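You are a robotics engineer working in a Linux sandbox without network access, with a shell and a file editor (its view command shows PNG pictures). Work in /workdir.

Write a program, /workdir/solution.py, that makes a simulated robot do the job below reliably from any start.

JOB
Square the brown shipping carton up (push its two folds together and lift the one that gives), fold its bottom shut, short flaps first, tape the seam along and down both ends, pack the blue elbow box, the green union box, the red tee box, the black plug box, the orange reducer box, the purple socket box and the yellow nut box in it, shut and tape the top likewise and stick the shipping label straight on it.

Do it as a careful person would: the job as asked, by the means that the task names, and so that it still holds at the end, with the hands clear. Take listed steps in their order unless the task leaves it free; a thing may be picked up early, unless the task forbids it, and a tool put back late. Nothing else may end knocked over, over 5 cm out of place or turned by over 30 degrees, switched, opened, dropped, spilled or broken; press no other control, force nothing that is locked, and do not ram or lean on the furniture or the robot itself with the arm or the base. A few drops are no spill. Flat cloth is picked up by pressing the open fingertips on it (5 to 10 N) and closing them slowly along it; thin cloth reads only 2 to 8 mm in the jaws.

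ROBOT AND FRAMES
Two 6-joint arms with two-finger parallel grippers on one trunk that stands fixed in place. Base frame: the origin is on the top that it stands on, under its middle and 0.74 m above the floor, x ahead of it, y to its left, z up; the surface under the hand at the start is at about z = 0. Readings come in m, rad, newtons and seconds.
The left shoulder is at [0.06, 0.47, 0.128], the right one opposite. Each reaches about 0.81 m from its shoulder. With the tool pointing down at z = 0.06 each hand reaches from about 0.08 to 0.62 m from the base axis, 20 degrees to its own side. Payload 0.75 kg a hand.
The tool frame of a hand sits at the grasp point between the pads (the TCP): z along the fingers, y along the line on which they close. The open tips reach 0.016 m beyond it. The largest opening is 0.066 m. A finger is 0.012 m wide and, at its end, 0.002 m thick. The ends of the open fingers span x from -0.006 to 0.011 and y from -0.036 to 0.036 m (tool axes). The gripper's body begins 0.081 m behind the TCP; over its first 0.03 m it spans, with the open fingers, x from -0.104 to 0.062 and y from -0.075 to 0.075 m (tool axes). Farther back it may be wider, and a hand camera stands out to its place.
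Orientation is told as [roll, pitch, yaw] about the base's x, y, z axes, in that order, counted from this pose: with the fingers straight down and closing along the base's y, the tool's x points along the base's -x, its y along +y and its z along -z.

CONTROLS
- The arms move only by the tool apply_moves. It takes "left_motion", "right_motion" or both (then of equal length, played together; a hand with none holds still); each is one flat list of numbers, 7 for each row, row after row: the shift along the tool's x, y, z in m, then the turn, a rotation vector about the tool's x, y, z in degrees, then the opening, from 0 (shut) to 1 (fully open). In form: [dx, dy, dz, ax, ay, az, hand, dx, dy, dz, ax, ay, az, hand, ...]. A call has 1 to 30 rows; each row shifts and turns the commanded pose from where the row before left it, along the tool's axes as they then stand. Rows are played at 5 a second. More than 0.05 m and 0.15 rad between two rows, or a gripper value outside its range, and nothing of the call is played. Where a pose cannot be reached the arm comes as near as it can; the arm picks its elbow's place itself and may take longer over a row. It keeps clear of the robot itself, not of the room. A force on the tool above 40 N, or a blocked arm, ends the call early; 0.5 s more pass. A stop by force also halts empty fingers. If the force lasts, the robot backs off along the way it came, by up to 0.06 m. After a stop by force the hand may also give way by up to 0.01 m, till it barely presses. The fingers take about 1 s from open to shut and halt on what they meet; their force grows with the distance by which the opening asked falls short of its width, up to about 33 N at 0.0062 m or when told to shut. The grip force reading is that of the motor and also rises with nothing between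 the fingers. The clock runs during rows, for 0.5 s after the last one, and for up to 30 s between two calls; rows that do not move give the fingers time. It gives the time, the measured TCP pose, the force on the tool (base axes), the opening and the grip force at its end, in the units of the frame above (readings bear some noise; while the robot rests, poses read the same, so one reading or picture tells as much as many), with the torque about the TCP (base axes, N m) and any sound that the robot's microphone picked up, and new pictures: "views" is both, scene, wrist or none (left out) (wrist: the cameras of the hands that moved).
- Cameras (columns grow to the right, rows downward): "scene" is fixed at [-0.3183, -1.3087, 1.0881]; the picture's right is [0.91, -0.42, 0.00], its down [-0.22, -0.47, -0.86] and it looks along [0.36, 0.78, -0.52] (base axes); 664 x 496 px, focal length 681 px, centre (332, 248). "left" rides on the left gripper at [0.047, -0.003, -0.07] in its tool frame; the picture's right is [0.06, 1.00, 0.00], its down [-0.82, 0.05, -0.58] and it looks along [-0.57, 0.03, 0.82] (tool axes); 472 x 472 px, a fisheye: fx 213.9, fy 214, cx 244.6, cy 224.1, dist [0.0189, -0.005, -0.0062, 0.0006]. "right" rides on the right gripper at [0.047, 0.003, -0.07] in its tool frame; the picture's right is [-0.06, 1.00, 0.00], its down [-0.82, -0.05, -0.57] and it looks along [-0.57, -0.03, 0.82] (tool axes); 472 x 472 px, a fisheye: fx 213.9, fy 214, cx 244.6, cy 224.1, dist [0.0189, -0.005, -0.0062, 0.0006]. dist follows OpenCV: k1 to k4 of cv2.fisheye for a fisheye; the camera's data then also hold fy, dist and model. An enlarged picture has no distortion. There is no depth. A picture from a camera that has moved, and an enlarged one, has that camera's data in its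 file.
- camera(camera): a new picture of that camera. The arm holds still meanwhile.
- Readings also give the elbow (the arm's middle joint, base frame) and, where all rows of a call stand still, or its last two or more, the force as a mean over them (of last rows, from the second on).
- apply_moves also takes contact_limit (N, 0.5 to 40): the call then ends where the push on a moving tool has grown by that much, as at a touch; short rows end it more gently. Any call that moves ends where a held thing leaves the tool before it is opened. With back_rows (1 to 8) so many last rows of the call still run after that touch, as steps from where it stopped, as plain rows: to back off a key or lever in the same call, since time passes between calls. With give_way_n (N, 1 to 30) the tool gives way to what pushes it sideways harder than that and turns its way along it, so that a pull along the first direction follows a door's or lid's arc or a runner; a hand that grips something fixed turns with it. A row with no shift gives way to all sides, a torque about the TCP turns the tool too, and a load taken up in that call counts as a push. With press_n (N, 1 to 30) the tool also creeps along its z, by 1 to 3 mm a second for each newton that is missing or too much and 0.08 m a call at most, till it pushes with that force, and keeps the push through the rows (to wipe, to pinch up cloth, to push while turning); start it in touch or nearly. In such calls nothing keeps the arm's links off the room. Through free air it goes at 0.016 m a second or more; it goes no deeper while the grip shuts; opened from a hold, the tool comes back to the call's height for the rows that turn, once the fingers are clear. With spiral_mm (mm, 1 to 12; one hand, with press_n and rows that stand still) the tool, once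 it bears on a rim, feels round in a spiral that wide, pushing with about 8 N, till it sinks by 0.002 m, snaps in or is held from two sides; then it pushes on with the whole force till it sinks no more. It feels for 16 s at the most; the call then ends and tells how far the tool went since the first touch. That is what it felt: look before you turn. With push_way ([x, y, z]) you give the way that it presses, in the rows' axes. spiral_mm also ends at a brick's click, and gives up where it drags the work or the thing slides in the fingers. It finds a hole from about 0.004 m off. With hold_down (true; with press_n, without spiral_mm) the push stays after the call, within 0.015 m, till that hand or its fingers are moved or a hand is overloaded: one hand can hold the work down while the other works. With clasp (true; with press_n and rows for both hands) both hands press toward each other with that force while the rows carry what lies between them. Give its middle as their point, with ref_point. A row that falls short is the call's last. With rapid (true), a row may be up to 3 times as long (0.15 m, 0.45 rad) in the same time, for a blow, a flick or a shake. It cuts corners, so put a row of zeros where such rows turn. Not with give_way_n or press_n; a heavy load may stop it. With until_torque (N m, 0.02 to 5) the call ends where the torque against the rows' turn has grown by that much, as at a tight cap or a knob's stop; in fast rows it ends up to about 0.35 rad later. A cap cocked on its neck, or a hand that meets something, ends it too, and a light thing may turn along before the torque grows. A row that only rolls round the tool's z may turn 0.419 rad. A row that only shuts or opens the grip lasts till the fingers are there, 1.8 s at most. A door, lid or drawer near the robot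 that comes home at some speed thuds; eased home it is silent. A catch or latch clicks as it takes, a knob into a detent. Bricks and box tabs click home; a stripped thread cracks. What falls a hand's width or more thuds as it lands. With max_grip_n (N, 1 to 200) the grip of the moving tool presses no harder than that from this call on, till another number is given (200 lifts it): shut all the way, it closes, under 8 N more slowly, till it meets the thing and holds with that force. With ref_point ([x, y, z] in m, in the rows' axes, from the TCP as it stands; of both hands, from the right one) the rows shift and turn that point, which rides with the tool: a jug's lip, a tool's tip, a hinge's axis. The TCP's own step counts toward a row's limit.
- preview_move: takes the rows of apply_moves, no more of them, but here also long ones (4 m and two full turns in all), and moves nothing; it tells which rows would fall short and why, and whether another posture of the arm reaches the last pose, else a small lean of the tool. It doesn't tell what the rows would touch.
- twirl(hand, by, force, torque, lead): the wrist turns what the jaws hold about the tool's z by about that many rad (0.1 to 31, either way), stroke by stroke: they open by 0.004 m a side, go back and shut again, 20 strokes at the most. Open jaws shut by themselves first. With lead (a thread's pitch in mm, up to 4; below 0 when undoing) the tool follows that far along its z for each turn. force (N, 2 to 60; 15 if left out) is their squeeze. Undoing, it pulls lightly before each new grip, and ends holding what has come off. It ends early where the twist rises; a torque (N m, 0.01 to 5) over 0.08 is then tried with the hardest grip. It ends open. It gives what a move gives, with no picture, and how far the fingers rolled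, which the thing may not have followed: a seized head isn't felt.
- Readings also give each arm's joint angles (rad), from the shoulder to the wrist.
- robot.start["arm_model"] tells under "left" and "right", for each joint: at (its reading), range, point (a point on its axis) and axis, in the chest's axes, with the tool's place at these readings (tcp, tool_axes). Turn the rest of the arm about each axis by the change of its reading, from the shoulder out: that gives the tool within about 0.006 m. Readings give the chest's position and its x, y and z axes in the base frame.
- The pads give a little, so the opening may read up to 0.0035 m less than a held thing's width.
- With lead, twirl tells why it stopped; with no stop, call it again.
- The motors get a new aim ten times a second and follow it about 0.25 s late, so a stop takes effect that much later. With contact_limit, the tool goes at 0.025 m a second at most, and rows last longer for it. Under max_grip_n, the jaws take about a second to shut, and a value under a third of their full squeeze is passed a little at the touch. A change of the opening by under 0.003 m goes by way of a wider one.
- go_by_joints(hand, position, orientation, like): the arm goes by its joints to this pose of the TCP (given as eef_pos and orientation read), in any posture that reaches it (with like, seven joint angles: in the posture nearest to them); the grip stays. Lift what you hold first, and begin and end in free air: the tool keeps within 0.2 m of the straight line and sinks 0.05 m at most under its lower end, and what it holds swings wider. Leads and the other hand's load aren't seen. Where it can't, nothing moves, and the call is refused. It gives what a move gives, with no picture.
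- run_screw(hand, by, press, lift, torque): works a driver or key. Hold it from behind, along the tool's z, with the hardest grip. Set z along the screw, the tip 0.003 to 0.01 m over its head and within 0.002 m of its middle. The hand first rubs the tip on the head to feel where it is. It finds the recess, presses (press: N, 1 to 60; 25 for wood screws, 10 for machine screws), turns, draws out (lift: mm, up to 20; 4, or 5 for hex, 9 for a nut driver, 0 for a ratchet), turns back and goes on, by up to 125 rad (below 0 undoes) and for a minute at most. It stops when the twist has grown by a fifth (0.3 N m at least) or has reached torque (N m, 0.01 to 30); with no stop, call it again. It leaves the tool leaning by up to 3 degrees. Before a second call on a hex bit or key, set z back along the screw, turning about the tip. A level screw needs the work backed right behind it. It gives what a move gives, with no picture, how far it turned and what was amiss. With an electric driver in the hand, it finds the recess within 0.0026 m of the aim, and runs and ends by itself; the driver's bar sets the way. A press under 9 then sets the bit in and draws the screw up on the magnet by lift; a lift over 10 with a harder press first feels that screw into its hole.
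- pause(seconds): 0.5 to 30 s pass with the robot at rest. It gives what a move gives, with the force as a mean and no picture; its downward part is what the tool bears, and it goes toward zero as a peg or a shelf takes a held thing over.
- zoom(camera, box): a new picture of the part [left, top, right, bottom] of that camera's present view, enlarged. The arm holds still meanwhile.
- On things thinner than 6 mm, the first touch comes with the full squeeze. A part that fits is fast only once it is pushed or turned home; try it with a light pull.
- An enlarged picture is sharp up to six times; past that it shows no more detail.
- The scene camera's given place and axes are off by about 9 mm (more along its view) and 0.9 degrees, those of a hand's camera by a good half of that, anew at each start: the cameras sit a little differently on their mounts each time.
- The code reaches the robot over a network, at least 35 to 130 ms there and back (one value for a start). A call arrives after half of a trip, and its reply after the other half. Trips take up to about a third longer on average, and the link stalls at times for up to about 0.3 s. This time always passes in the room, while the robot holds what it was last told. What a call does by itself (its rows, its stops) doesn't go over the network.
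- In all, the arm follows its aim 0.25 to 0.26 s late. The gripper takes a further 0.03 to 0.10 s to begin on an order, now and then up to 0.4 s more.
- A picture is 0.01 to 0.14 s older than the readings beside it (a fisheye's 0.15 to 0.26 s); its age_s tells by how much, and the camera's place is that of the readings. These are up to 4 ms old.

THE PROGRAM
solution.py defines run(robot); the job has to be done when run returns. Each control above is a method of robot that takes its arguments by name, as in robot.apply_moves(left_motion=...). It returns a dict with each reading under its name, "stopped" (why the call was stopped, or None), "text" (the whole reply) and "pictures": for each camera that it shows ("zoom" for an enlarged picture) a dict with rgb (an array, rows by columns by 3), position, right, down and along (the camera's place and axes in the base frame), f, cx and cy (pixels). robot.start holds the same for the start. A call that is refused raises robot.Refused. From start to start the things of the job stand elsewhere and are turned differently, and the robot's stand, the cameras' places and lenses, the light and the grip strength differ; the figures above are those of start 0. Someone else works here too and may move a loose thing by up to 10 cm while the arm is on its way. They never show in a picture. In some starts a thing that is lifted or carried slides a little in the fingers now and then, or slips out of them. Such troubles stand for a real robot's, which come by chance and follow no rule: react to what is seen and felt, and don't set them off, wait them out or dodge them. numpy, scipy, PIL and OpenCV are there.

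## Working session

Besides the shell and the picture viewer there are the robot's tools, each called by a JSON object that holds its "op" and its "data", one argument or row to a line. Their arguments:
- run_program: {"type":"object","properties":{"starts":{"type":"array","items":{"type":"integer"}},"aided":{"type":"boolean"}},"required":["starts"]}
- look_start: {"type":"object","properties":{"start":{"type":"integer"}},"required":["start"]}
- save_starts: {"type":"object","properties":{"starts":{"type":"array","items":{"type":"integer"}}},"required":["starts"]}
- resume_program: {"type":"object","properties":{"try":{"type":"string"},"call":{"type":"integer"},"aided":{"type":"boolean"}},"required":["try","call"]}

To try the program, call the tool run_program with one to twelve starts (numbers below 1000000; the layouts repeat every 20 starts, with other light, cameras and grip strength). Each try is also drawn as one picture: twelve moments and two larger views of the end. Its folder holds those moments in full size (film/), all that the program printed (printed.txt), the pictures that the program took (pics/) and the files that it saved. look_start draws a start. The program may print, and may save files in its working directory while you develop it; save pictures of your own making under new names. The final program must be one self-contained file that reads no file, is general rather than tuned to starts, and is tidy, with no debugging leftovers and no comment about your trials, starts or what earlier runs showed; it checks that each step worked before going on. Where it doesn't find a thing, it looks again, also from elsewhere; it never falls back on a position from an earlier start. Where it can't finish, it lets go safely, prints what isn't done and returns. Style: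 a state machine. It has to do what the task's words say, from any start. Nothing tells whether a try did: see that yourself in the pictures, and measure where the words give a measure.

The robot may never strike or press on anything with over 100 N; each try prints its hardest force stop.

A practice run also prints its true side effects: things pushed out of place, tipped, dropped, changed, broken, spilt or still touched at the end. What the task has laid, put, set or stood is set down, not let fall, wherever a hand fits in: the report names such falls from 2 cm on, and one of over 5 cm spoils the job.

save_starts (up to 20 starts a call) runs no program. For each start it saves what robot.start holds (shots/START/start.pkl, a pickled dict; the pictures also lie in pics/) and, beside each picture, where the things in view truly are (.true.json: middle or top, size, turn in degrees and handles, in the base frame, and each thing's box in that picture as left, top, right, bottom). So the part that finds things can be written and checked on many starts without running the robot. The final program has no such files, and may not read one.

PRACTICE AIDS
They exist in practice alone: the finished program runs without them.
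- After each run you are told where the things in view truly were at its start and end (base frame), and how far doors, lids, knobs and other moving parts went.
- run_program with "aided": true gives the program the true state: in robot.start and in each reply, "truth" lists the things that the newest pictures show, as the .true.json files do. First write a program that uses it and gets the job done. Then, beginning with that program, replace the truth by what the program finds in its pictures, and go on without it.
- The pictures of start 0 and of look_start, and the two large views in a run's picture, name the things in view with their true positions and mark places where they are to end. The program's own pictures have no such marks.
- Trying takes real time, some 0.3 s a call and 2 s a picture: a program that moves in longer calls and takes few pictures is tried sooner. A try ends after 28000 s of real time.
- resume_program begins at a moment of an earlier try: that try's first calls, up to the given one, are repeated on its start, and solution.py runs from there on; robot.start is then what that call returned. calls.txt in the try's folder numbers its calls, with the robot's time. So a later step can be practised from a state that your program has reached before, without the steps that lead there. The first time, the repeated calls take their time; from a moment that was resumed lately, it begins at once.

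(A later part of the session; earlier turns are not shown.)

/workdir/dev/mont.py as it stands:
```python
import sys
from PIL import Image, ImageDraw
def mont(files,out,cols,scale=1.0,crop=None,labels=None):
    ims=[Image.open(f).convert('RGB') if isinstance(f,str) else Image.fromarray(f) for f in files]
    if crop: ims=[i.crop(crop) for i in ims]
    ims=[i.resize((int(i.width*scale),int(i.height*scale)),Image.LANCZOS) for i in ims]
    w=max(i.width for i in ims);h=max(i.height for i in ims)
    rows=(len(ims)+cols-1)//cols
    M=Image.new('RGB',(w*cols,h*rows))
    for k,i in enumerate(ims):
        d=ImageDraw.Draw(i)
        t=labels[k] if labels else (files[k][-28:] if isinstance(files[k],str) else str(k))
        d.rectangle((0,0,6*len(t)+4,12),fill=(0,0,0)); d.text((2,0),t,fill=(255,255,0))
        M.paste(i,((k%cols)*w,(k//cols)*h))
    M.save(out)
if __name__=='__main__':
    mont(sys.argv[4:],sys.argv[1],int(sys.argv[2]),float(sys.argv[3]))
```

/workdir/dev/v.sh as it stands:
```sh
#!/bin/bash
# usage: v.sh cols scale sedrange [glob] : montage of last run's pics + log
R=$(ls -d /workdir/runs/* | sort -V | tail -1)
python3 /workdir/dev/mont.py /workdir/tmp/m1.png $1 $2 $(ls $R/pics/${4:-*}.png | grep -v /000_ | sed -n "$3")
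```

```bash
cd /workdir; cat $(ls -d runs/* | tail -1)/log.txt; dev/v.sh 3 0.8 '2,4p'
```

```text
 #2 ([0.308, 0.052, 0.002], -83.0, 0) backW=178 rightB=0 rightT=0 rightW=2
 t6.6 l e[-1  1  3] F[ 0  6 16] r e[-1 -2  1] F[ 0 -1 10] ([0.308, 0.052, 0.002], -83.0, 0) [2.0]
0.007 t7.8 l e[-1  1  3] F[-2  7 16] r e[ 3 -2  0] F[3 0 5] ([0.308, 0.052, 0.002], -83.0, 0) [2.0]
(-0.005, 0) t9.8 l e[-1  1  3] F[-1  6 16] r e[ 0 -1  0] F[-10  -6   3] ([0.307, 0.058, 0.002], -83.0, 0) [2.0]
(-0.015, 0.0) t10.8 l e[-1  1  3] F[-2  6 14] r e[ 2 -4  0] F[ -8 -13   4] ([0.307, 0.064, 0.002], -83.0, 0) [2.0]
(-0.02, 0.015) t12.2 l e[-1  1  3] F[-3  6 16] r e[ 4 -8 -4] F[  1 -12  -9] ([0.307, 0.065, 0.005], -83.0, 2) [2.0]
(-0.026, 0.025) t13.4 l e[-1  1  3] F[-2  8 17] r e[  6 -11  -4] F[  2 -15  -9] ([0.307, 0.065, 0.002], -83.0, 0) [10.1]
 #12 ([0.307, 0.065, 0.002], -83.0, 0) backW=169 leftB=0 leftT=0 leftW=10 rightT=0 rightW=10
30 t15.3 l e[-1  2  3] F[-3  7 17] r e[ 7 -9  2] F[  2 -14  -4] ([0.308, 0.065, 0.002], -83.0, 0) [30.0]
45 t17.0 l e[-1  2  3] F[-2  8 15] r e[ 7 -6  7] F[ 2 -9 -2] ([0.308, 0.064, 0.002], -83.0, 0) [46.7]
60 t18.6 l e[-1  2  3] F[-2  6 15] r e[ 7 -5  6] F[ -4 -13   4] ([0.308, 0.063, 0.002], -83.0, 0) [61.3]
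75 t20.3 l e[-1  2  3] F[-2  7 14] r e[ 6 -2  8] F[ -6 -12   4] ([0.307, 0.063, 0.003], -83.0, 1) [77.0]
85 t21.7 l e[-1  2  3] F[-4 10 12] r e[ 13 -13   7] F[ -7 -30   7] ([0.31, 0.059, 0.003], -82.0, 1) [82.6]
 #18 ([0.31, 0.059, 0.003], -82.0, 1) backW=97 leftB=0 leftT=0 leftW=82 rightB=0 rightT=0 rightW=82
0.02 t22.8 l e[-1  2  3] F[-3  8 15] r e[ 1 -1  5] F[11 10  2] ([0.306, 0.062, 0.002], -84.0, 0) [78.8]
0.04 t23.8 l e[-1  2  3] F[-3  9 15] r e[0 0 0] F[10 10  0] ([0.306, 0.062, 0.002], -84.0, 0) [71.1]
0.07 t25.0 l e[-1  2  3] F[-3  8 15] r e[-1  0  0] F[11  9  0] ([0.306, 0.063, 0.002], -84.0, 0) [28.4]
0.1 t26.2 l e[-1  2  3] F[-4  8 16] r e[-1  0  0] F[12  9 -1] ([0.306, 0.063, 0.002], -84.0, 0) [28.4]
 t31.8 l e[-1  2  3] F[-3  6 14] r e[-2 -1  0] F[ 8  7 -2] ([0.306, 0.063, 0.002], -84.0, 0) [28.4]
 #24 ([0.306, 0.063, 0.002], -84.0, 0) backW=151 frontB=0 leftB=0 leftT=0 leftW=28 rightW=28
```

View /workdir/tmp/m1.png

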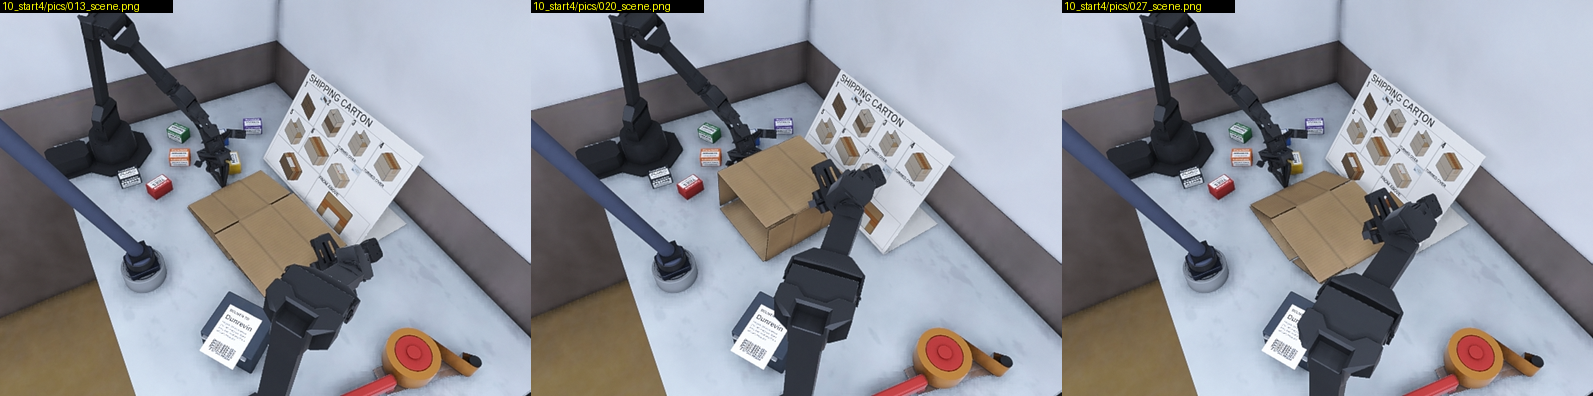

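```bash
cd /workdir; ls; ls dev runs; cat dev/base.py
```

```text
dev
pics
runs
shots
solution.py
start0
tmp
dev:
a1.py
a2.py
a3.py
base.py
e1.py
e2.py
e3.py
mont.py
v.sh

runs:
002_start2
003_start2
004_start4
005_start12
005_start14
005_start7
006_start4
007_start4
008_start4
009_start4
010_start4
import numpy as np, cv2, pickle, json
from scipy.spatial.transform import Rotation as Rot
np.set_printoptions(precision=4,suppress=True,linewidth=200)
R0=np.diag([-1.,1.,-1.])
def rpy2R(o): return Rot.from_euler('xyz',o).as_matrix()@R0
def R2rpy(R): return Rot.from_matrix(R@R0.T).as_euler('xyz')
def rv(v): return Rot.from_rotvec(np.asarray(v,float)).as_matrix()
def rlog(R): return Rot.from_matrix(R).as_rotvec()
def unit(v): v=np.asarray(v,float); return v/np.linalg.norm(v)
def frame(z,y):
    z=unit(z); y=np.asarray(y,float); y=unit(y-z*(y@z)); return np.column_stack([np.cross(y,z),y,z])
def Rz(a): return rv([0,0,a])
def Ry(a): return rv([0,a,0])
def Rx(a): return rv([a,0,0])
D=np.pi/180
class Bot:
    def __init__(s,robot):
        s.r=robot; s.last=robot.start
        s.cmd={h:[*s.pose(h),min(1,robot.start[h+'_width']/0.066)] for h in('left','right')}
    def pose(s,h): return np.array(s.last[h+'_eef_pos']),rpy2R(s.last[h+'_orientation'])
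    def rows(s,h,way):
        p,R,g=s.cmd[h]; out=[]
        for q,Q,gg in way:
            out.append([*(R.T@(q-p)),*np.degrees(rlog(R.T@Q)),gg]); p,R=q,Q
        return out
    def line(s,a,b,n):
        w=rlog(a[1].T@b[1])
        return [(a[0]+(b[0]-a[0])*k/n,a[1]@rv(w*k/n),b[2]) for k in range(1,n+1)]
    def play(s,ways,**kw):
        n=len(next(iter(ways.values())))
        for i in range(0,n,30):
            a={h+'_motion':[float(x) for r in s.rows(h,w[i:i+30]) for x in r] for h,w in ways.items()}
            s.last=s.r.apply_moves(views='none',**a,**kw)
            for h,w in ways.items(): s.cmd[h]=list(w[i:i+30][-1])
            if s.last['stopped']:
                print('STOP',s.last['stopped']); 
                for h in ways: s.cmd[h][:2]=s.pose(h)
                break
        return s.last
    def go(s,step=0.03,turn=0.12,kw={},**t):
        T={}
        for h,v in t.items():
            c=s.cmd[h]; v=list(v)+[None]*(3-len(v))
            T[h]=[c[0] if v[0] is None else np.asarray(v[0],float),c[1] if v[1] is None else v[1],c[2] if v[2] is None else v[2]]
        n=max(max(int(np.ceil(np.linalg.norm(T[h][0]-s.cmd[h][0])/step)),int(np.ceil(np.linalg.norm(rlog(s.cmd[h][1].T@T[h][1]))/turn)),1) for h in T)
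        return s.play({h:s.line(s.cmd[h],T[h],n) for h in T},**kw)
    def show(s,h,tag=''):
        p,R=s.pose(h); c=s.cmd[h]
        print(tag,h,'t',s.last['time_s'],'p',p,'err mm',((p-c[0])*1000).round(1),'rot',np.degrees(rlog(R@c[1].T)).round(1),'F',s.last[h+'_contact_force'],'w',s.last[h+'_width'],'gf',s.last[h+'_grasp_force'],'q',s.last[h+'_joint angles'])
    def truth(s,rep=None):
        rep=rep or s.last
        t=rep.get('truth') or []
        if isinstance(t,dict): t=t.get('things',t)
        return {x['name']:x for x in t}
def project(c,P):
    P=np.atleast_2d(P)-c['position']; x=P@c['right']; y=P@c['down']; z=P@c['along']
    if c.get('model')=='fisheye':
        r=np.hypot(x,y)+1e-12; t=np.arctan2(r,z); k=c['dist']; td=t*(1+k[0]*t**2+k[1]*t**4+k[2]*t**6+k[3]*t**8)
        return np.column_stack([c['cx']+c['f']*td*x/r,c['cy']+c['fy']*td*y/r])
    return np.column_stack([c['cx']+c['f']*x/z,c['cy']+c['f']*y/z])
def zoom_at(b,camname,cam,P,half):
    u=project(cam,P)[0]; H,W=cam['rgb'].shape[:2]
    d=np.linalg.norm(np.asarray(P)-cam['position']); r=cam['f']*half/d; rw=r*W/H
    box=[max(0,u[0]-rw),max(0,u[1]-r),min(W,u[0]+rw),min(H,u[1]+r)]
    return b.r.zoom(camera=camname,box=[int(round(x)) for x in box])['pictures']['zoom']
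UP,FORE,HAND=np.hypot(0.0596,0.3),0.3,0.1997
BEND=np.arctan2(0.0596,0.3)
SIDE={'left':1,'right':-1}
LO=np.array([-3.054,-1.815,0.035,-3.054,-1.832,-3.054]); HI=np.array([3.054,1.2217,3.106,3.054,2.199,3.054])
def shoulder(h): return np.array([0.06,0.47*SIDE[h],0.128])
def q_read(h,q7):
    q=np.array(q7,float)[[0,1,3,4,5,6]]
    if h=='left': q[[0,3,5]]*=-1
    return q
def q_write(h,q):
    q=np.array(q,float)
    if h=='left': q[[0,3,5]]*=-1
    return [q[0],q[1],0.0,q[2],q[3],q[4],q[5]]
def fk(h,q,full=False):
    S=shoulder(h); R1=Rz(q[0]); R2=R1@Ry(q[1]); E=S+R2@np.array([0.0596,0,0.3]); R3=R2@Ry(q[2]); W=E+R3[:,2]*FORE
    R4=R3@Rz(q[3]); R5=R4@Ry(q[4]); R=R5@Rz(q[5]); p=W+R[:,2]*HAND
    if full: return p,R,[S,S,E,W,W,W],[R1[:,2],R2[:,1],R3[:,1],R4[:,2],R5[:,1],R[:,2]]
    return p,R
def ik(h,p,R,near=None):
    W=np.asarray(p)-R[:,2]*HAND-shoulder(h); r=np.hypot(W[0],W[1]); d=np.hypot(r,W[2])
    if d>UP+FORE-0.002 or d<0.05: return None
    q0=np.arctan2(W[1],W[0]); e=np.arccos((d*d-UP*UP-FORE*FORE)/(2*UP*FORE))
    q1=np.arctan2(r,W[2])-np.arctan2(FORE*np.sin(e),UP+FORE*np.cos(e))-BEND; q2=e+BEND
    M=(Rz(q0)@Ry(q1+q2)).T@R
    a=np.arctan2(M[1,2],M[0,2]); b=np.arccos(np.clip(M[2,2],-1,1)); c=np.arctan2(M[2,1],-M[2,0])
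    wrap=lambda x:(x+np.pi)%(2*np.pi)-np.pi
    S=[np.array([q0,q1,q2,a,b,c]),np.array([q0,q1,q2,wrap(a+np.pi),-b,wrap(c+np.pi)])]
    if near is None: return S[0]
    return min(S,key=lambda q:np.abs(q-near).sum())
def margin(q): return -1 if q is None else min((q-LO).min(),(HI-q).min())
def _check(s,ways):
    for h,w in ways.items():
        q=q_read(h,s.last[h+'_joint angles'])
        for k,(p,R,g) in enumerate(w):
            n=ik(h,p,R,q)
            if margin(n)<0.01 or np.abs(n-q).max()>1.2: print('IK PROBLEM',h,k,p,n,q); raise RuntimeError('ik')
            q=n
_play=Bot.play
def _p(s,ways,**kw): _check(s,ways); return _play(s,ways,**kw)
Bot.play=_p
def _jump(s,h,p,R,like=None):
    q=ik(h,p,R,like); assert margin(q)>0,(h,p,q)
    s.last=s.r.go_by_joints(hand=h,position=[float(x) for x in p],orientation=[float(x) for x in R2rpy(R)],like=[float(x) for x in q_write(h,q)])
    s.cmd[h][:2]=np.array(p,float),R
    if s.last['stopped']: print('STOP',s.last['stopped'])
Bot.jump=_jump
def _state(s,tag='',cam='scene',short=True):
    r=s.r.camera(camera=cam); T=s.truth(r)
    c=T.get('brown shipping carton')
    print(tag,'t=%.1f'%s.last['time_s'],c and (c['centre'],c['yaw'],c['tilt']),T.get('brown shipping carton inside',{}).get('top'),{n[22:].replace(' flap','').replace('bottom','B').replace('top','T').replace('wall','W'):t['now'] for n,t in T.items() if 'now' in t})
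    return T
Bot.state=_state
Z=np.array([0,0,1.])
def torques(h,q):
    p,R,pts,ax=fk(h,q,True); S,E,W=pts[0],pts[2],pts[3]
    ms=[(0.8,(S+E)/2,1),(0.7,(E+W)/2,2),(0.9,W+R@np.array([-0.01,0,0.08]),5)]
    return np.array([sum(np.cross(c-pts[j],[0,0,-9.81*m])@ax[j] for m,c,l in ms if l>=j) for j in range(6)])
def lag(h,q,way):
    t=torques(h,q)
    pos=np.array([-4,-4.3+t[1],-6.5+0.83*t[2],-5,-5.5+6*t[4],-4.5]); neg=np.array([4,11.1+4.7*t[1],1.2+3.8*t[2],5,5.8+6*t[4],4.2])
    return (pos*(1+way)+neg*(1-way))/2000
class Bot2(Bot):
    def __init__(s,robot):
        Bot.__init__(s,robot); s.des={h:list(s.cmd[h]) for h in SIDE}
        s.q={h:ik(h,*s.pose(h),q_read(h,s.last[h+'_joint angles'])) for h in SIDE}; s.way={h:np.zeros(6) for h in SIDE}
        s.log=open('log.txt','w'); s.sc=robot.start['pictures'].get('scene')
    def say(s,*a): print(*a,file=s.log,flush=True)
    def mv(s,step=0.025,turn=0.1,kw={},**t):
        N=max(len(w) for w in t.values()); out={h:[] for h in t}
        for i in range(N):
            T={}
            for h,w in t.items():
                c=s.des[h]; v=list(w[i]) if i<len(w) else []; v+=[None]*(3-len(v))
                T[h]=[c[0] if v[0] is None else np.asarray(v[0],float),c[1] if v[1] is None else v[1],c[2] if v[2] is None else v[2]]
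            n=max(max(int(np.ceil(np.linalg.norm(T[h][0]-s.des[h][0])/step-1e-6)),int(np.ceil(np.linalg.norm(rlog(s.des[h][1].T@T[h][1]))/turn-1e-6)),1) for h in T)
            for h in T:
                for p,R,g in s.line(s.des[h],T[h],n):
                    q=ik(h,p,R,s.q[h])
                    if margin(q)<0.04: raise RuntimeError(f'ik {h} {p} {q}')
                    s.way[h]=np.clip(s.way[h]+(q-s.q[h])/0.002,-1,1); s.q[h]=q
                    out[h].append((*fk(h,q-lag(h,q,s.way[h])),g))
                s.des[h]=T[h]
        r=s.play(out,**kw)
        if r['stopped']:
            for h in t:
                s.des[h][:2]=s.pose(h); s.q[h]=ik(h,*s.pose(h),s.q[h]); s.way[h][:]=0
        return r
    def hop(s,h,p,R,like=None):
        q=ik(h,p,R,like); assert margin(q)>0.04,(h,p,q)
        s.way[h]=np.clip((q-s.q[h])/0.002,-1,1); s.q[h]=q
        s.jump(h,*fk(h,q-lag(h,q,s.way[h])),q); s.des[h][:2]=np.array(p,float),R
    def err(s,h): return s.pose(h)[0]-s.des[h][0]
    def sh(s,tag=''):
        s.say(tag,' | '.join('%s e%s F%s w%.1f'%(h[0],(s.err(h)*1000).round(),np.round(s.last[h+'_contact_force']),s.last[h+'_width']*1000) for h in SIDE))
    def st(s,tag='',cam='scene'):
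        r=s.r.camera(camera=cam); T=s.truth(r); c=T.get('brown shipping carton')
        s.say(tag,'#%s'%s.r._n,c and (c['centre'],c['yaw'],c['tilt']),' '.join('%s=%d'%(n[22:].replace(' flap','').replace('bottom','B').replace('top','T').replace('wall','W').replace(' ',''),t['now']) for n,t in sorted(T.items()) if 'now' in t))
        s.T=T; return T
    def zm(s,P,half): return zoom_at(s,'scene',s.sc,P,half)
def tipR(lean_dir,lean,ydir):
    return frame(-Z*np.cos(lean)+unit(lean_dir)*np.sin(lean),ydir)
def tip(P,R): return P-R[:,2]*0.016
def _brief(s,tag=''):
    T=s.truth(); c=T.get('brown shipping carton')
    s.say(tag,'t%.1f'%s.last['time_s'],' '.join('%s e%s F%s'%(h[0],(s.err(h)*1000).round().astype(int),np.round(s.last[h+'_contact_force']).astype(int)) for h in SIDE),c and (c['centre'],c['yaw'],c['tilt']),[t['now'] for n,t in sorted(T.items()) if n.endswith('wall')][-1:])
Bot2.br=_brief
```

```bash
cd /workdir; cat dev/e2.py; cat dev/v.sh; cat shots/4/pics/000_scene.true.json | head -c 5000
```

```text
def run(robot):
    b=Bot2(robot)
    def wall():
        return max([t['now'] if 'back' not in n else 180-t['now'] for n,t in b.truth().items() if n.endswith('wall')]+[0])
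    T=b.st(); c=T['brown shipping carton']
    u=Rz(c['yaw']*D)@np.array([1.,0,0]); v=np.array([-u[1],u[0],0]); C0=np.array([*c['centre'][:2],0])
    A=C0-0.11*u; B=C0+0.11*u; C=C0+0.26*u
    RL,RR=tipR(u,30*D,-u),tipR(-u,35*D,-u)
    b.mv(left=[(None,None,0)],right=[(None,None,0)])
    b.hop('left',tip(A-0.015*u+0.08*Z,RL),RL); b.hop('right',tip(C+0.025*u+0.08*Z,RR),RR)
    b.mv(left=[(tip(A-0.012*u+0.02*Z,RL),),(tip(A-0.012*u-0.002*Z,RL),)],right=[(tip(C+0.03*u+0.02*Z,RR),),(tip(C+0.03*u-0.005*Z,RR),)]); b.br()
    z0=b.err('right')[2]-0.005
    for hz in (0.007,0.009,0.005):
        b.mv(right=[(tip(C+0.03*u+0.025*Z,RR),),(tip(C+0.03*u+(z0+hz)*Z,RR),)]); b.br(hz)
        for d,z in ((-0.005,0),(-0.015,0.0),(-0.02,0.015),(-0.026,0.025),(-0.032,0.035),(-0.04,0.045)):
            b.mv(right=[(tip(C+d*u+(z0+hz+z)*Z,RR),)],step=0.005); b.br((d,z))
            if wall()>8: break
        if wall()>8: break
        b.mv(right=[(tip(C-0.01*u+(z0+hz)*Z,RR),),(tip(C+0.03*u+(z0+hz)*Z,RR),)],step=0.01)
    c=b.st()['brown shipping carton']; B=np.array([*c['centre'][:2],0])+0.11*u
    for a in (30,45,60,75,85):
        P=B+0.14*(np.cos(a*D)*u+np.sin(a*D)*Z)
        b.mv(right=[(tip(P,RR),)],step=0.008); b.br(a)
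    b.st()
    for d in (0.02,0.04,0.07,0.1):
        b.mv(right=[(tip(P+d*u,RR),)],step=0.01); b.br(d)
    b.last=robot.pause(seconds=5); b.br()
    b.st()
#!/bin/bash
# usage: v.sh cols scale sedrange [glob] : montage of last run's pics + log
R=$(ls -d /workdir/runs/* | sort -V | tail -1)
python3 /workdir/dev/mont.py /workdir/tmp/m1.png $1 $2 $(ls $R/pics/${4:-*}.png | grep -v /000_ | sed -n "$3")
{"time_s": 0.0, "things": [{"name": "brown shipping carton", "centre": [0.308, 0.052, 0.002], "size": [0.22, 0.101, 0.004], "yaw": -83.0, "tilt": 0, "foot_top_z": [0.0, 0.004]}, {"name": "blue elbow box", "centre": [0.357, 0.365, 0.018], "size": [0.06, 0.042, 0.036], "yaw": 173.0, "tilt": 0, "foot_top_z": [0.0, 0.036], "box": [258, 161, 286, 187]}, {"name": "brown shipping carton inside", "top": [0.263, 0.047, 0.079], "size": [0.208, 0.138], "yaw": -83.0}, {"name": "green union box", "centre": [0.259, 0.45, 0.018], "size": [0.06, 0.042, 0.036], "yaw": -59.0, "tilt": 0, "foot_top_z": [0.0, 0.036], "box": [208, 153, 238, 180]}, {"name": "red tee box", "centre": [0.125, 0.249, 0.018], "size": [0.06, 0.042, 0.036], "yaw": -162.0, "tilt": 0, "foot_top_z": [0.0, 0.036], "box": [182, 218, 217, 251]}, {"name": "black plug box", "centre": [0.062, 0.328, 0.018], "size": [0.06, 0.042, 0.036], "yaw": -2.0, "tilt": 0, "foot_top_z": [0.0, 0.036], "box": [145, 207, 178, 237]}, {"name": "orange reducer box", "centre": [0.221, 0.338, 0.018], "size": [0.06, 0.042, 0.036], "yaw": -26.0, "tilt": 0, "foot_top_z": [0.0, 0.036], "box": [211, 186, 239, 209]}, {"name": "purple socket box", "centre": [0.484, 0.371, 0.018], "size": [0.06, 0.042, 0.036], "yaw": -23.0, "tilt": 0, "foot_top_z": [0.0, 0.036], "box": [304, 147, 328, 169]}, {"name": "yellow nut box", "centre": [0.349, 0.243, 0.018], "size":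 [0.06, 0.042, 0.036], "yaw": 74.0, "tilt": 0, "foot_top_z": [0.0, 0.036], "box": [280, 189, 302, 219]}, {"name": "shipping label", "centre": [0.102, -0.268, 0.075], "size": [0.076, 0.114, 0.0], "yaw": -58.0, "tilt": 0, "foot_top_z": [0.075, 0.076], "box": [250, 381, 315, 463]}, {"name": "red tape gun", "centre": [0.375, -0.471, 0.029], "size": [0.307, 0.125, 0.058], "yaw": -7.0, "tilt": 0, "foot_top_z": [0.0, 0.058], "handles": [[0.28, -0.476, 0.029]], "box": [425, 410, 603, 496]}, {"name": "label feeder", "centre": [0.124, -0.254, 0.038], "size": [0.12, 0.118, 0.075], "yaw": -58.0, "tilt": 0, "foot_top_z": [0.0, 0.075], "box": [251, 365, 338, 431]}, {"name": "brown shipping carton right wall", "centre": [0.329, -0.132, 0.004], "moves": "turns", "axis": [-0.99, -0.12, 0.0], "pivot": [0.32, -0.057, 0.004], "now": 2.0, "shut_open": [90.0, 0.0], "box": [368, 341, 407, 366]}, {"name": "brown shipping carton right top flap", "centre": [0.413, -0.122, 0.004], "handles": [[0.443, -0.118, 0.004]], "moves": "turns", "axis": [0.12, -0.99, 0.03], "pivot": [0.375, -0.126, 0.004], "now": -0.0, "shut_open": [90.0, 0.0]}, {"name": "brown shipping carton right bottom flap", "centre": [0.245, -0.141, 0.004], "handles": [[0.212, -0.121, 0.004]], "moves": "turns", "axis": [-0.12, 0.99, -0.03], "pivot": [0.283, -0.137, 0.004], "now": -0.0, "shut_open": [90.0, 0.0], "box": [335, 365, 366, 385]}, {"name": "brown shipping carton back wall", "centre": [0.325, -0.097, 0.011], "moves": "turns", "axis": [-0.99, -0.12, 0.0], "pivot": [0.338, -0.206, 0.009], "now": 178.0, "shut_open": [90.0, 0.0], "box": [302, 267, 409, 366]}]}
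```

View /workdir/start0/pics/000_scene.png

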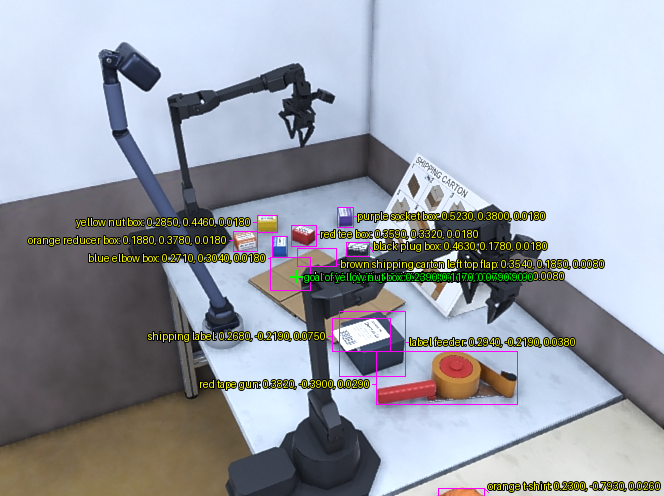

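```bash
cd /workdir; ls runs/010_start4 runs/010_start4/*; cat runs/010_start4/log.txt; cat runs/010_start4/calls.txt | cut -c1-150; ls pics tmp
```

```text
runs/010_start4/calls.txt
runs/010_start4/film.png
runs/010_start4/log.txt
runs/010_start4/printed.txt
runs/010_start4/solution.py

runs/010_start4:
calls.txt
film
film.png
log.txt
pics
printed.txt
solution.py

runs/010_start4/film:
00_0s.png
01_0s.png
02_5s.png
03_5s.png
04_11s.png
05_14s.png
06_19s.png
07_22s.png
08_32s.png
09_32s.png
10_32s.png
11_32s.png

runs/010_start4/pics:
000_left.json
000_left.png
000_right.json
000_right.png
000_scene.json
000_scene.png
001_scene.json
001_scene.png
013_scene.json
013_scene.png
020_scene.json
020_scene.png
027_scene.json
027_scene.png
 #2 ([0.308, 0.052, 0.002], -83.0, 0) backW=178 rightB=0 rightT=0 rightW=2
 t6.6 l e[-1  1  3] F[ 0  6 16] r e[-1 -2  1] F[ 0 -1 10] ([0.308, 0.052, 0.002], -83.0, 0) [2.0]
0.007 t7.8 l e[-1  1  3] F[-2  7 16] r e[ 3 -2  0] F[3 0 5] ([0.308, 0.052, 0.002], -83.0, 0) [2.0]
(-0.005, 0) t9.8 l e[-1  1  3] F[-1  6 16] r e[ 0 -1  0] F[-10  -6   3] ([0.307, 0.058, 0.002], -83.0, 0) [2.0]
(-0.015, 0.0) t10.8 l e[-1  1  3] F[-2  6 14] r e[ 2 -4  0] F[ -8 -13   4] ([0.307, 0.064, 0.002], -83.0, 0) [2.0]
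(-0.02, 0.015) t12.2 l e[-1  1  3] F[-3  6 16] r e[ 4 -8 -4] F[  1 -12  -9] ([0.307, 0.065, 0.005], -83.0, 2) [2.0]
(-0.026, 0.025) t13.4 l e[-1  1  3] F[-2  8 17] r e[  6 -11  -4] F[  2 -15  -9] ([0.307, 0.065, 0.002], -83.0, 0) [10.1]
 #12 ([0.307, 0.065, 0.002], -83.0, 0) backW=169 leftB=0 leftT=0 leftW=10 rightT=0 rightW=10
30 t15.3 l e[-1  2  3] F[-3  7 17] r e[ 7 -9  2] F[  2 -14  -4] ([0.308, 0.065, 0.002], -83.0, 0) [30.0]
45 t17.0 l e[-1  2  3] F[-2  8 15] r e[ 7 -6  7] F[ 2 -9 -2] ([0.308, 0.064, 0.002], -83.0, 0) [46.7]
60 t18.6 l e[-1  2  3] F[-2  6 15] r e[ 7 -5  6] F[ -4 -13   4] ([0.308, 0.063, 0.002], -83.0, 0) [61.3]
75 t20.3 l e[-1  2  3] F[-2  7 14] r e[ 6 -2  8] F[ -6 -12   4] ([0.307, 0.063, 0.003], -83.0, 1) [77.0]
85 t21.7 l e[-1  2  3] F[-4 10 12] r e[ 13 -13   7] F[ -7 -30   7] ([0.31, 0.059, 0.003], -82.0, 1) [82.6]
 #18 ([0.31, 0.059, 0.003], -82.0, 1) backW=97 leftB=0 leftT=0 leftW=82 rightB=0 rightT=0 rightW=82
0.02 t22.8 l e[-1  2  3] F[-3  8 15] r e[ 1 -1  5] F[11 10  2] ([0.306, 0.062, 0.002], -84.0, 0) [78.8]
0.04 t23.8 l e[-1  2  3] F[-3  9 15] r e[0 0 0] F[10 10  0] ([0.306, 0.062, 0.002], -84.0, 0) [71.1]
0.07 t25.0 l e[-1  2  3] F[-3  8 15] r e[-1  0  0] F[11  9  0] ([0.306, 0.063, 0.002], -84.0, 0) [28.4]
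0.1 t26.2 l e[-1  2  3] F[-4  8 16] r e[-1  0  0] F[12  9 -1] ([0.306, 0.063, 0.002], -84.0, 0) [28.4]
 t31.8 l e[-1  2  3] F[-3  6 14] r e[-2 -1  0] F[ 8  7 -2] ([0.306, 0.063, 0.002], -84.0, 0) [28.4]
 #24 ([0.306, 0.063, 0.002], -84.0, 0) backW=151 frontB=0 leftB=0 leftT=0 leftW=28 rightW=28
1 0.1 s camera
2 1.6 s apply_moves
3 3.5 s go_by_joints
4 5.2 s go_by_joints
5 6.6 s apply_moves
6 7.8 s apply_moves
7 9.8 s apply_moves
8 10.8 s apply_moves
9 12.2 s apply_moves
10 13.4 s apply_moves
11 13.5 s camera
12 15.3 s apply_moves
13 17.0 s apply_moves
14 18.6 s apply_moves
15 20.3 s apply_moves
16 21.7 s apply_moves
17 21.8 s camera
18 22.8 s apply_moves
19 23.8 s apply_moves
20 25.0 s apply_moves
21 26.2 s apply_moves
22 31.8 s pause
23 31.9 s camera
pics:

tmp:
m1.png
m2.png
pnp.pkl
```

```bash
cd /workdir; python3 dev/mont.py tmp/m1.png 2 1 runs/010_start4/pics/0{01,13,20,27}_scene.png; cat runs/010_start4/printed.txt
```

```text
(no output)
```

View /workdir/tmp/m1.png

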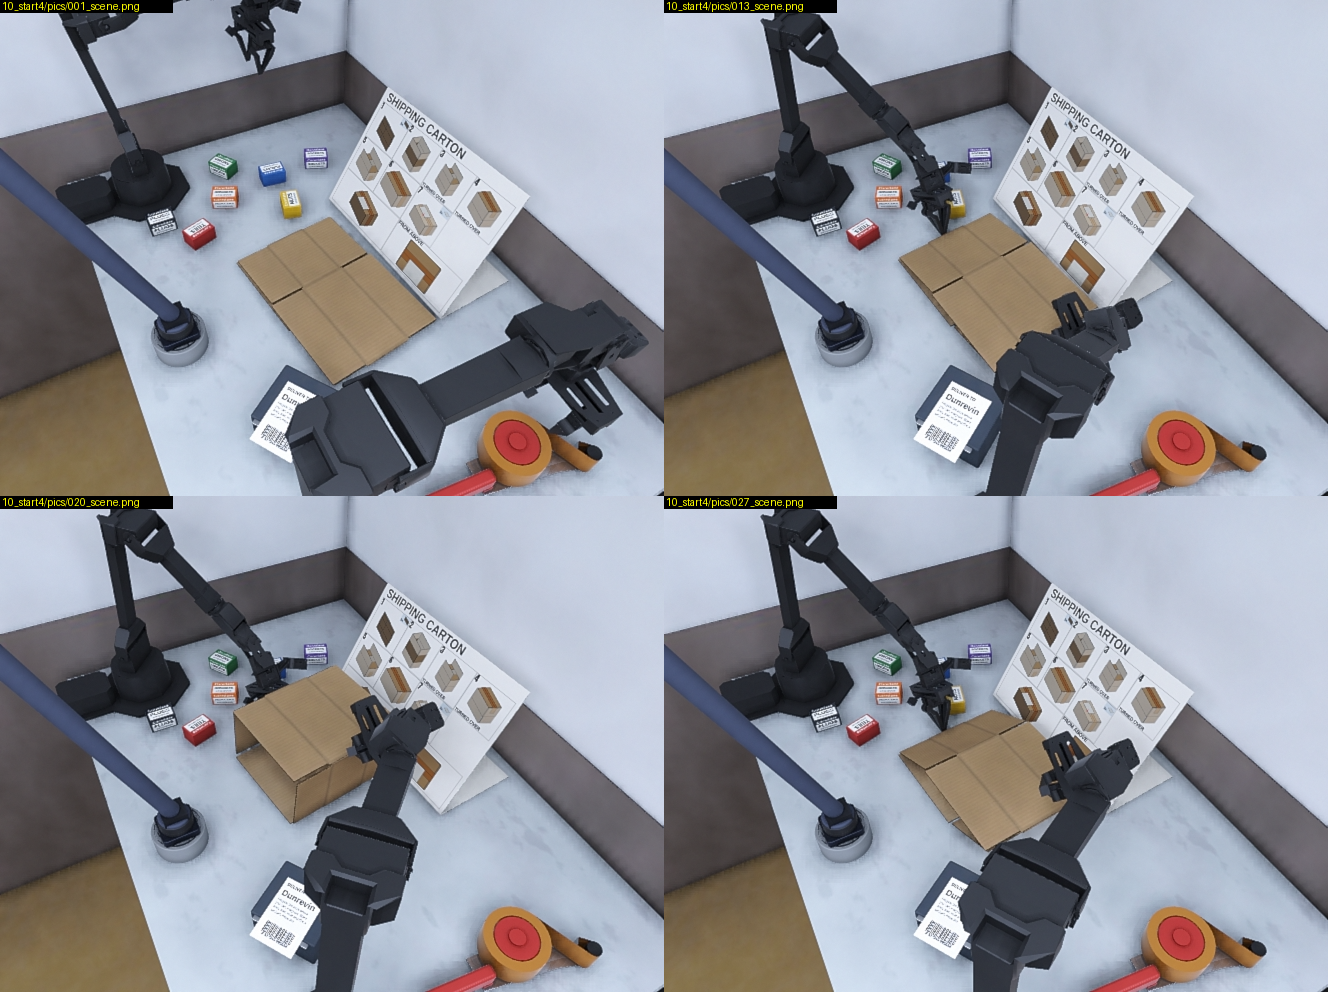

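```bash
cd /workdir; ls runs/002_start2/pics/*.png runs/003_start2/pics/*.png | xargs -n1 basename | tr '\n' ' '; python3 dev/mont.py tmp/m1.png 5 0.45 runs/002_start2/pics/*zoom*.png runs/003_start2/pics/*.png
```

```text
000_left.png 000_right.png 000_scene.png 001_zoom.png 002_zoom.png 004_right.png 005_zoom.png 000_left.png 000_right.png 000_scene.png 005_right.png 006_zoom.png 009_right.png 010_zoom.png 012_right.png 013_zoom.png 015_right.png 016_zoom.png 019_right.png 020_zoom.png 022_right.png 023_zoom.png 024_zoom.png 025_zoom.png 026_zoom.png 
```

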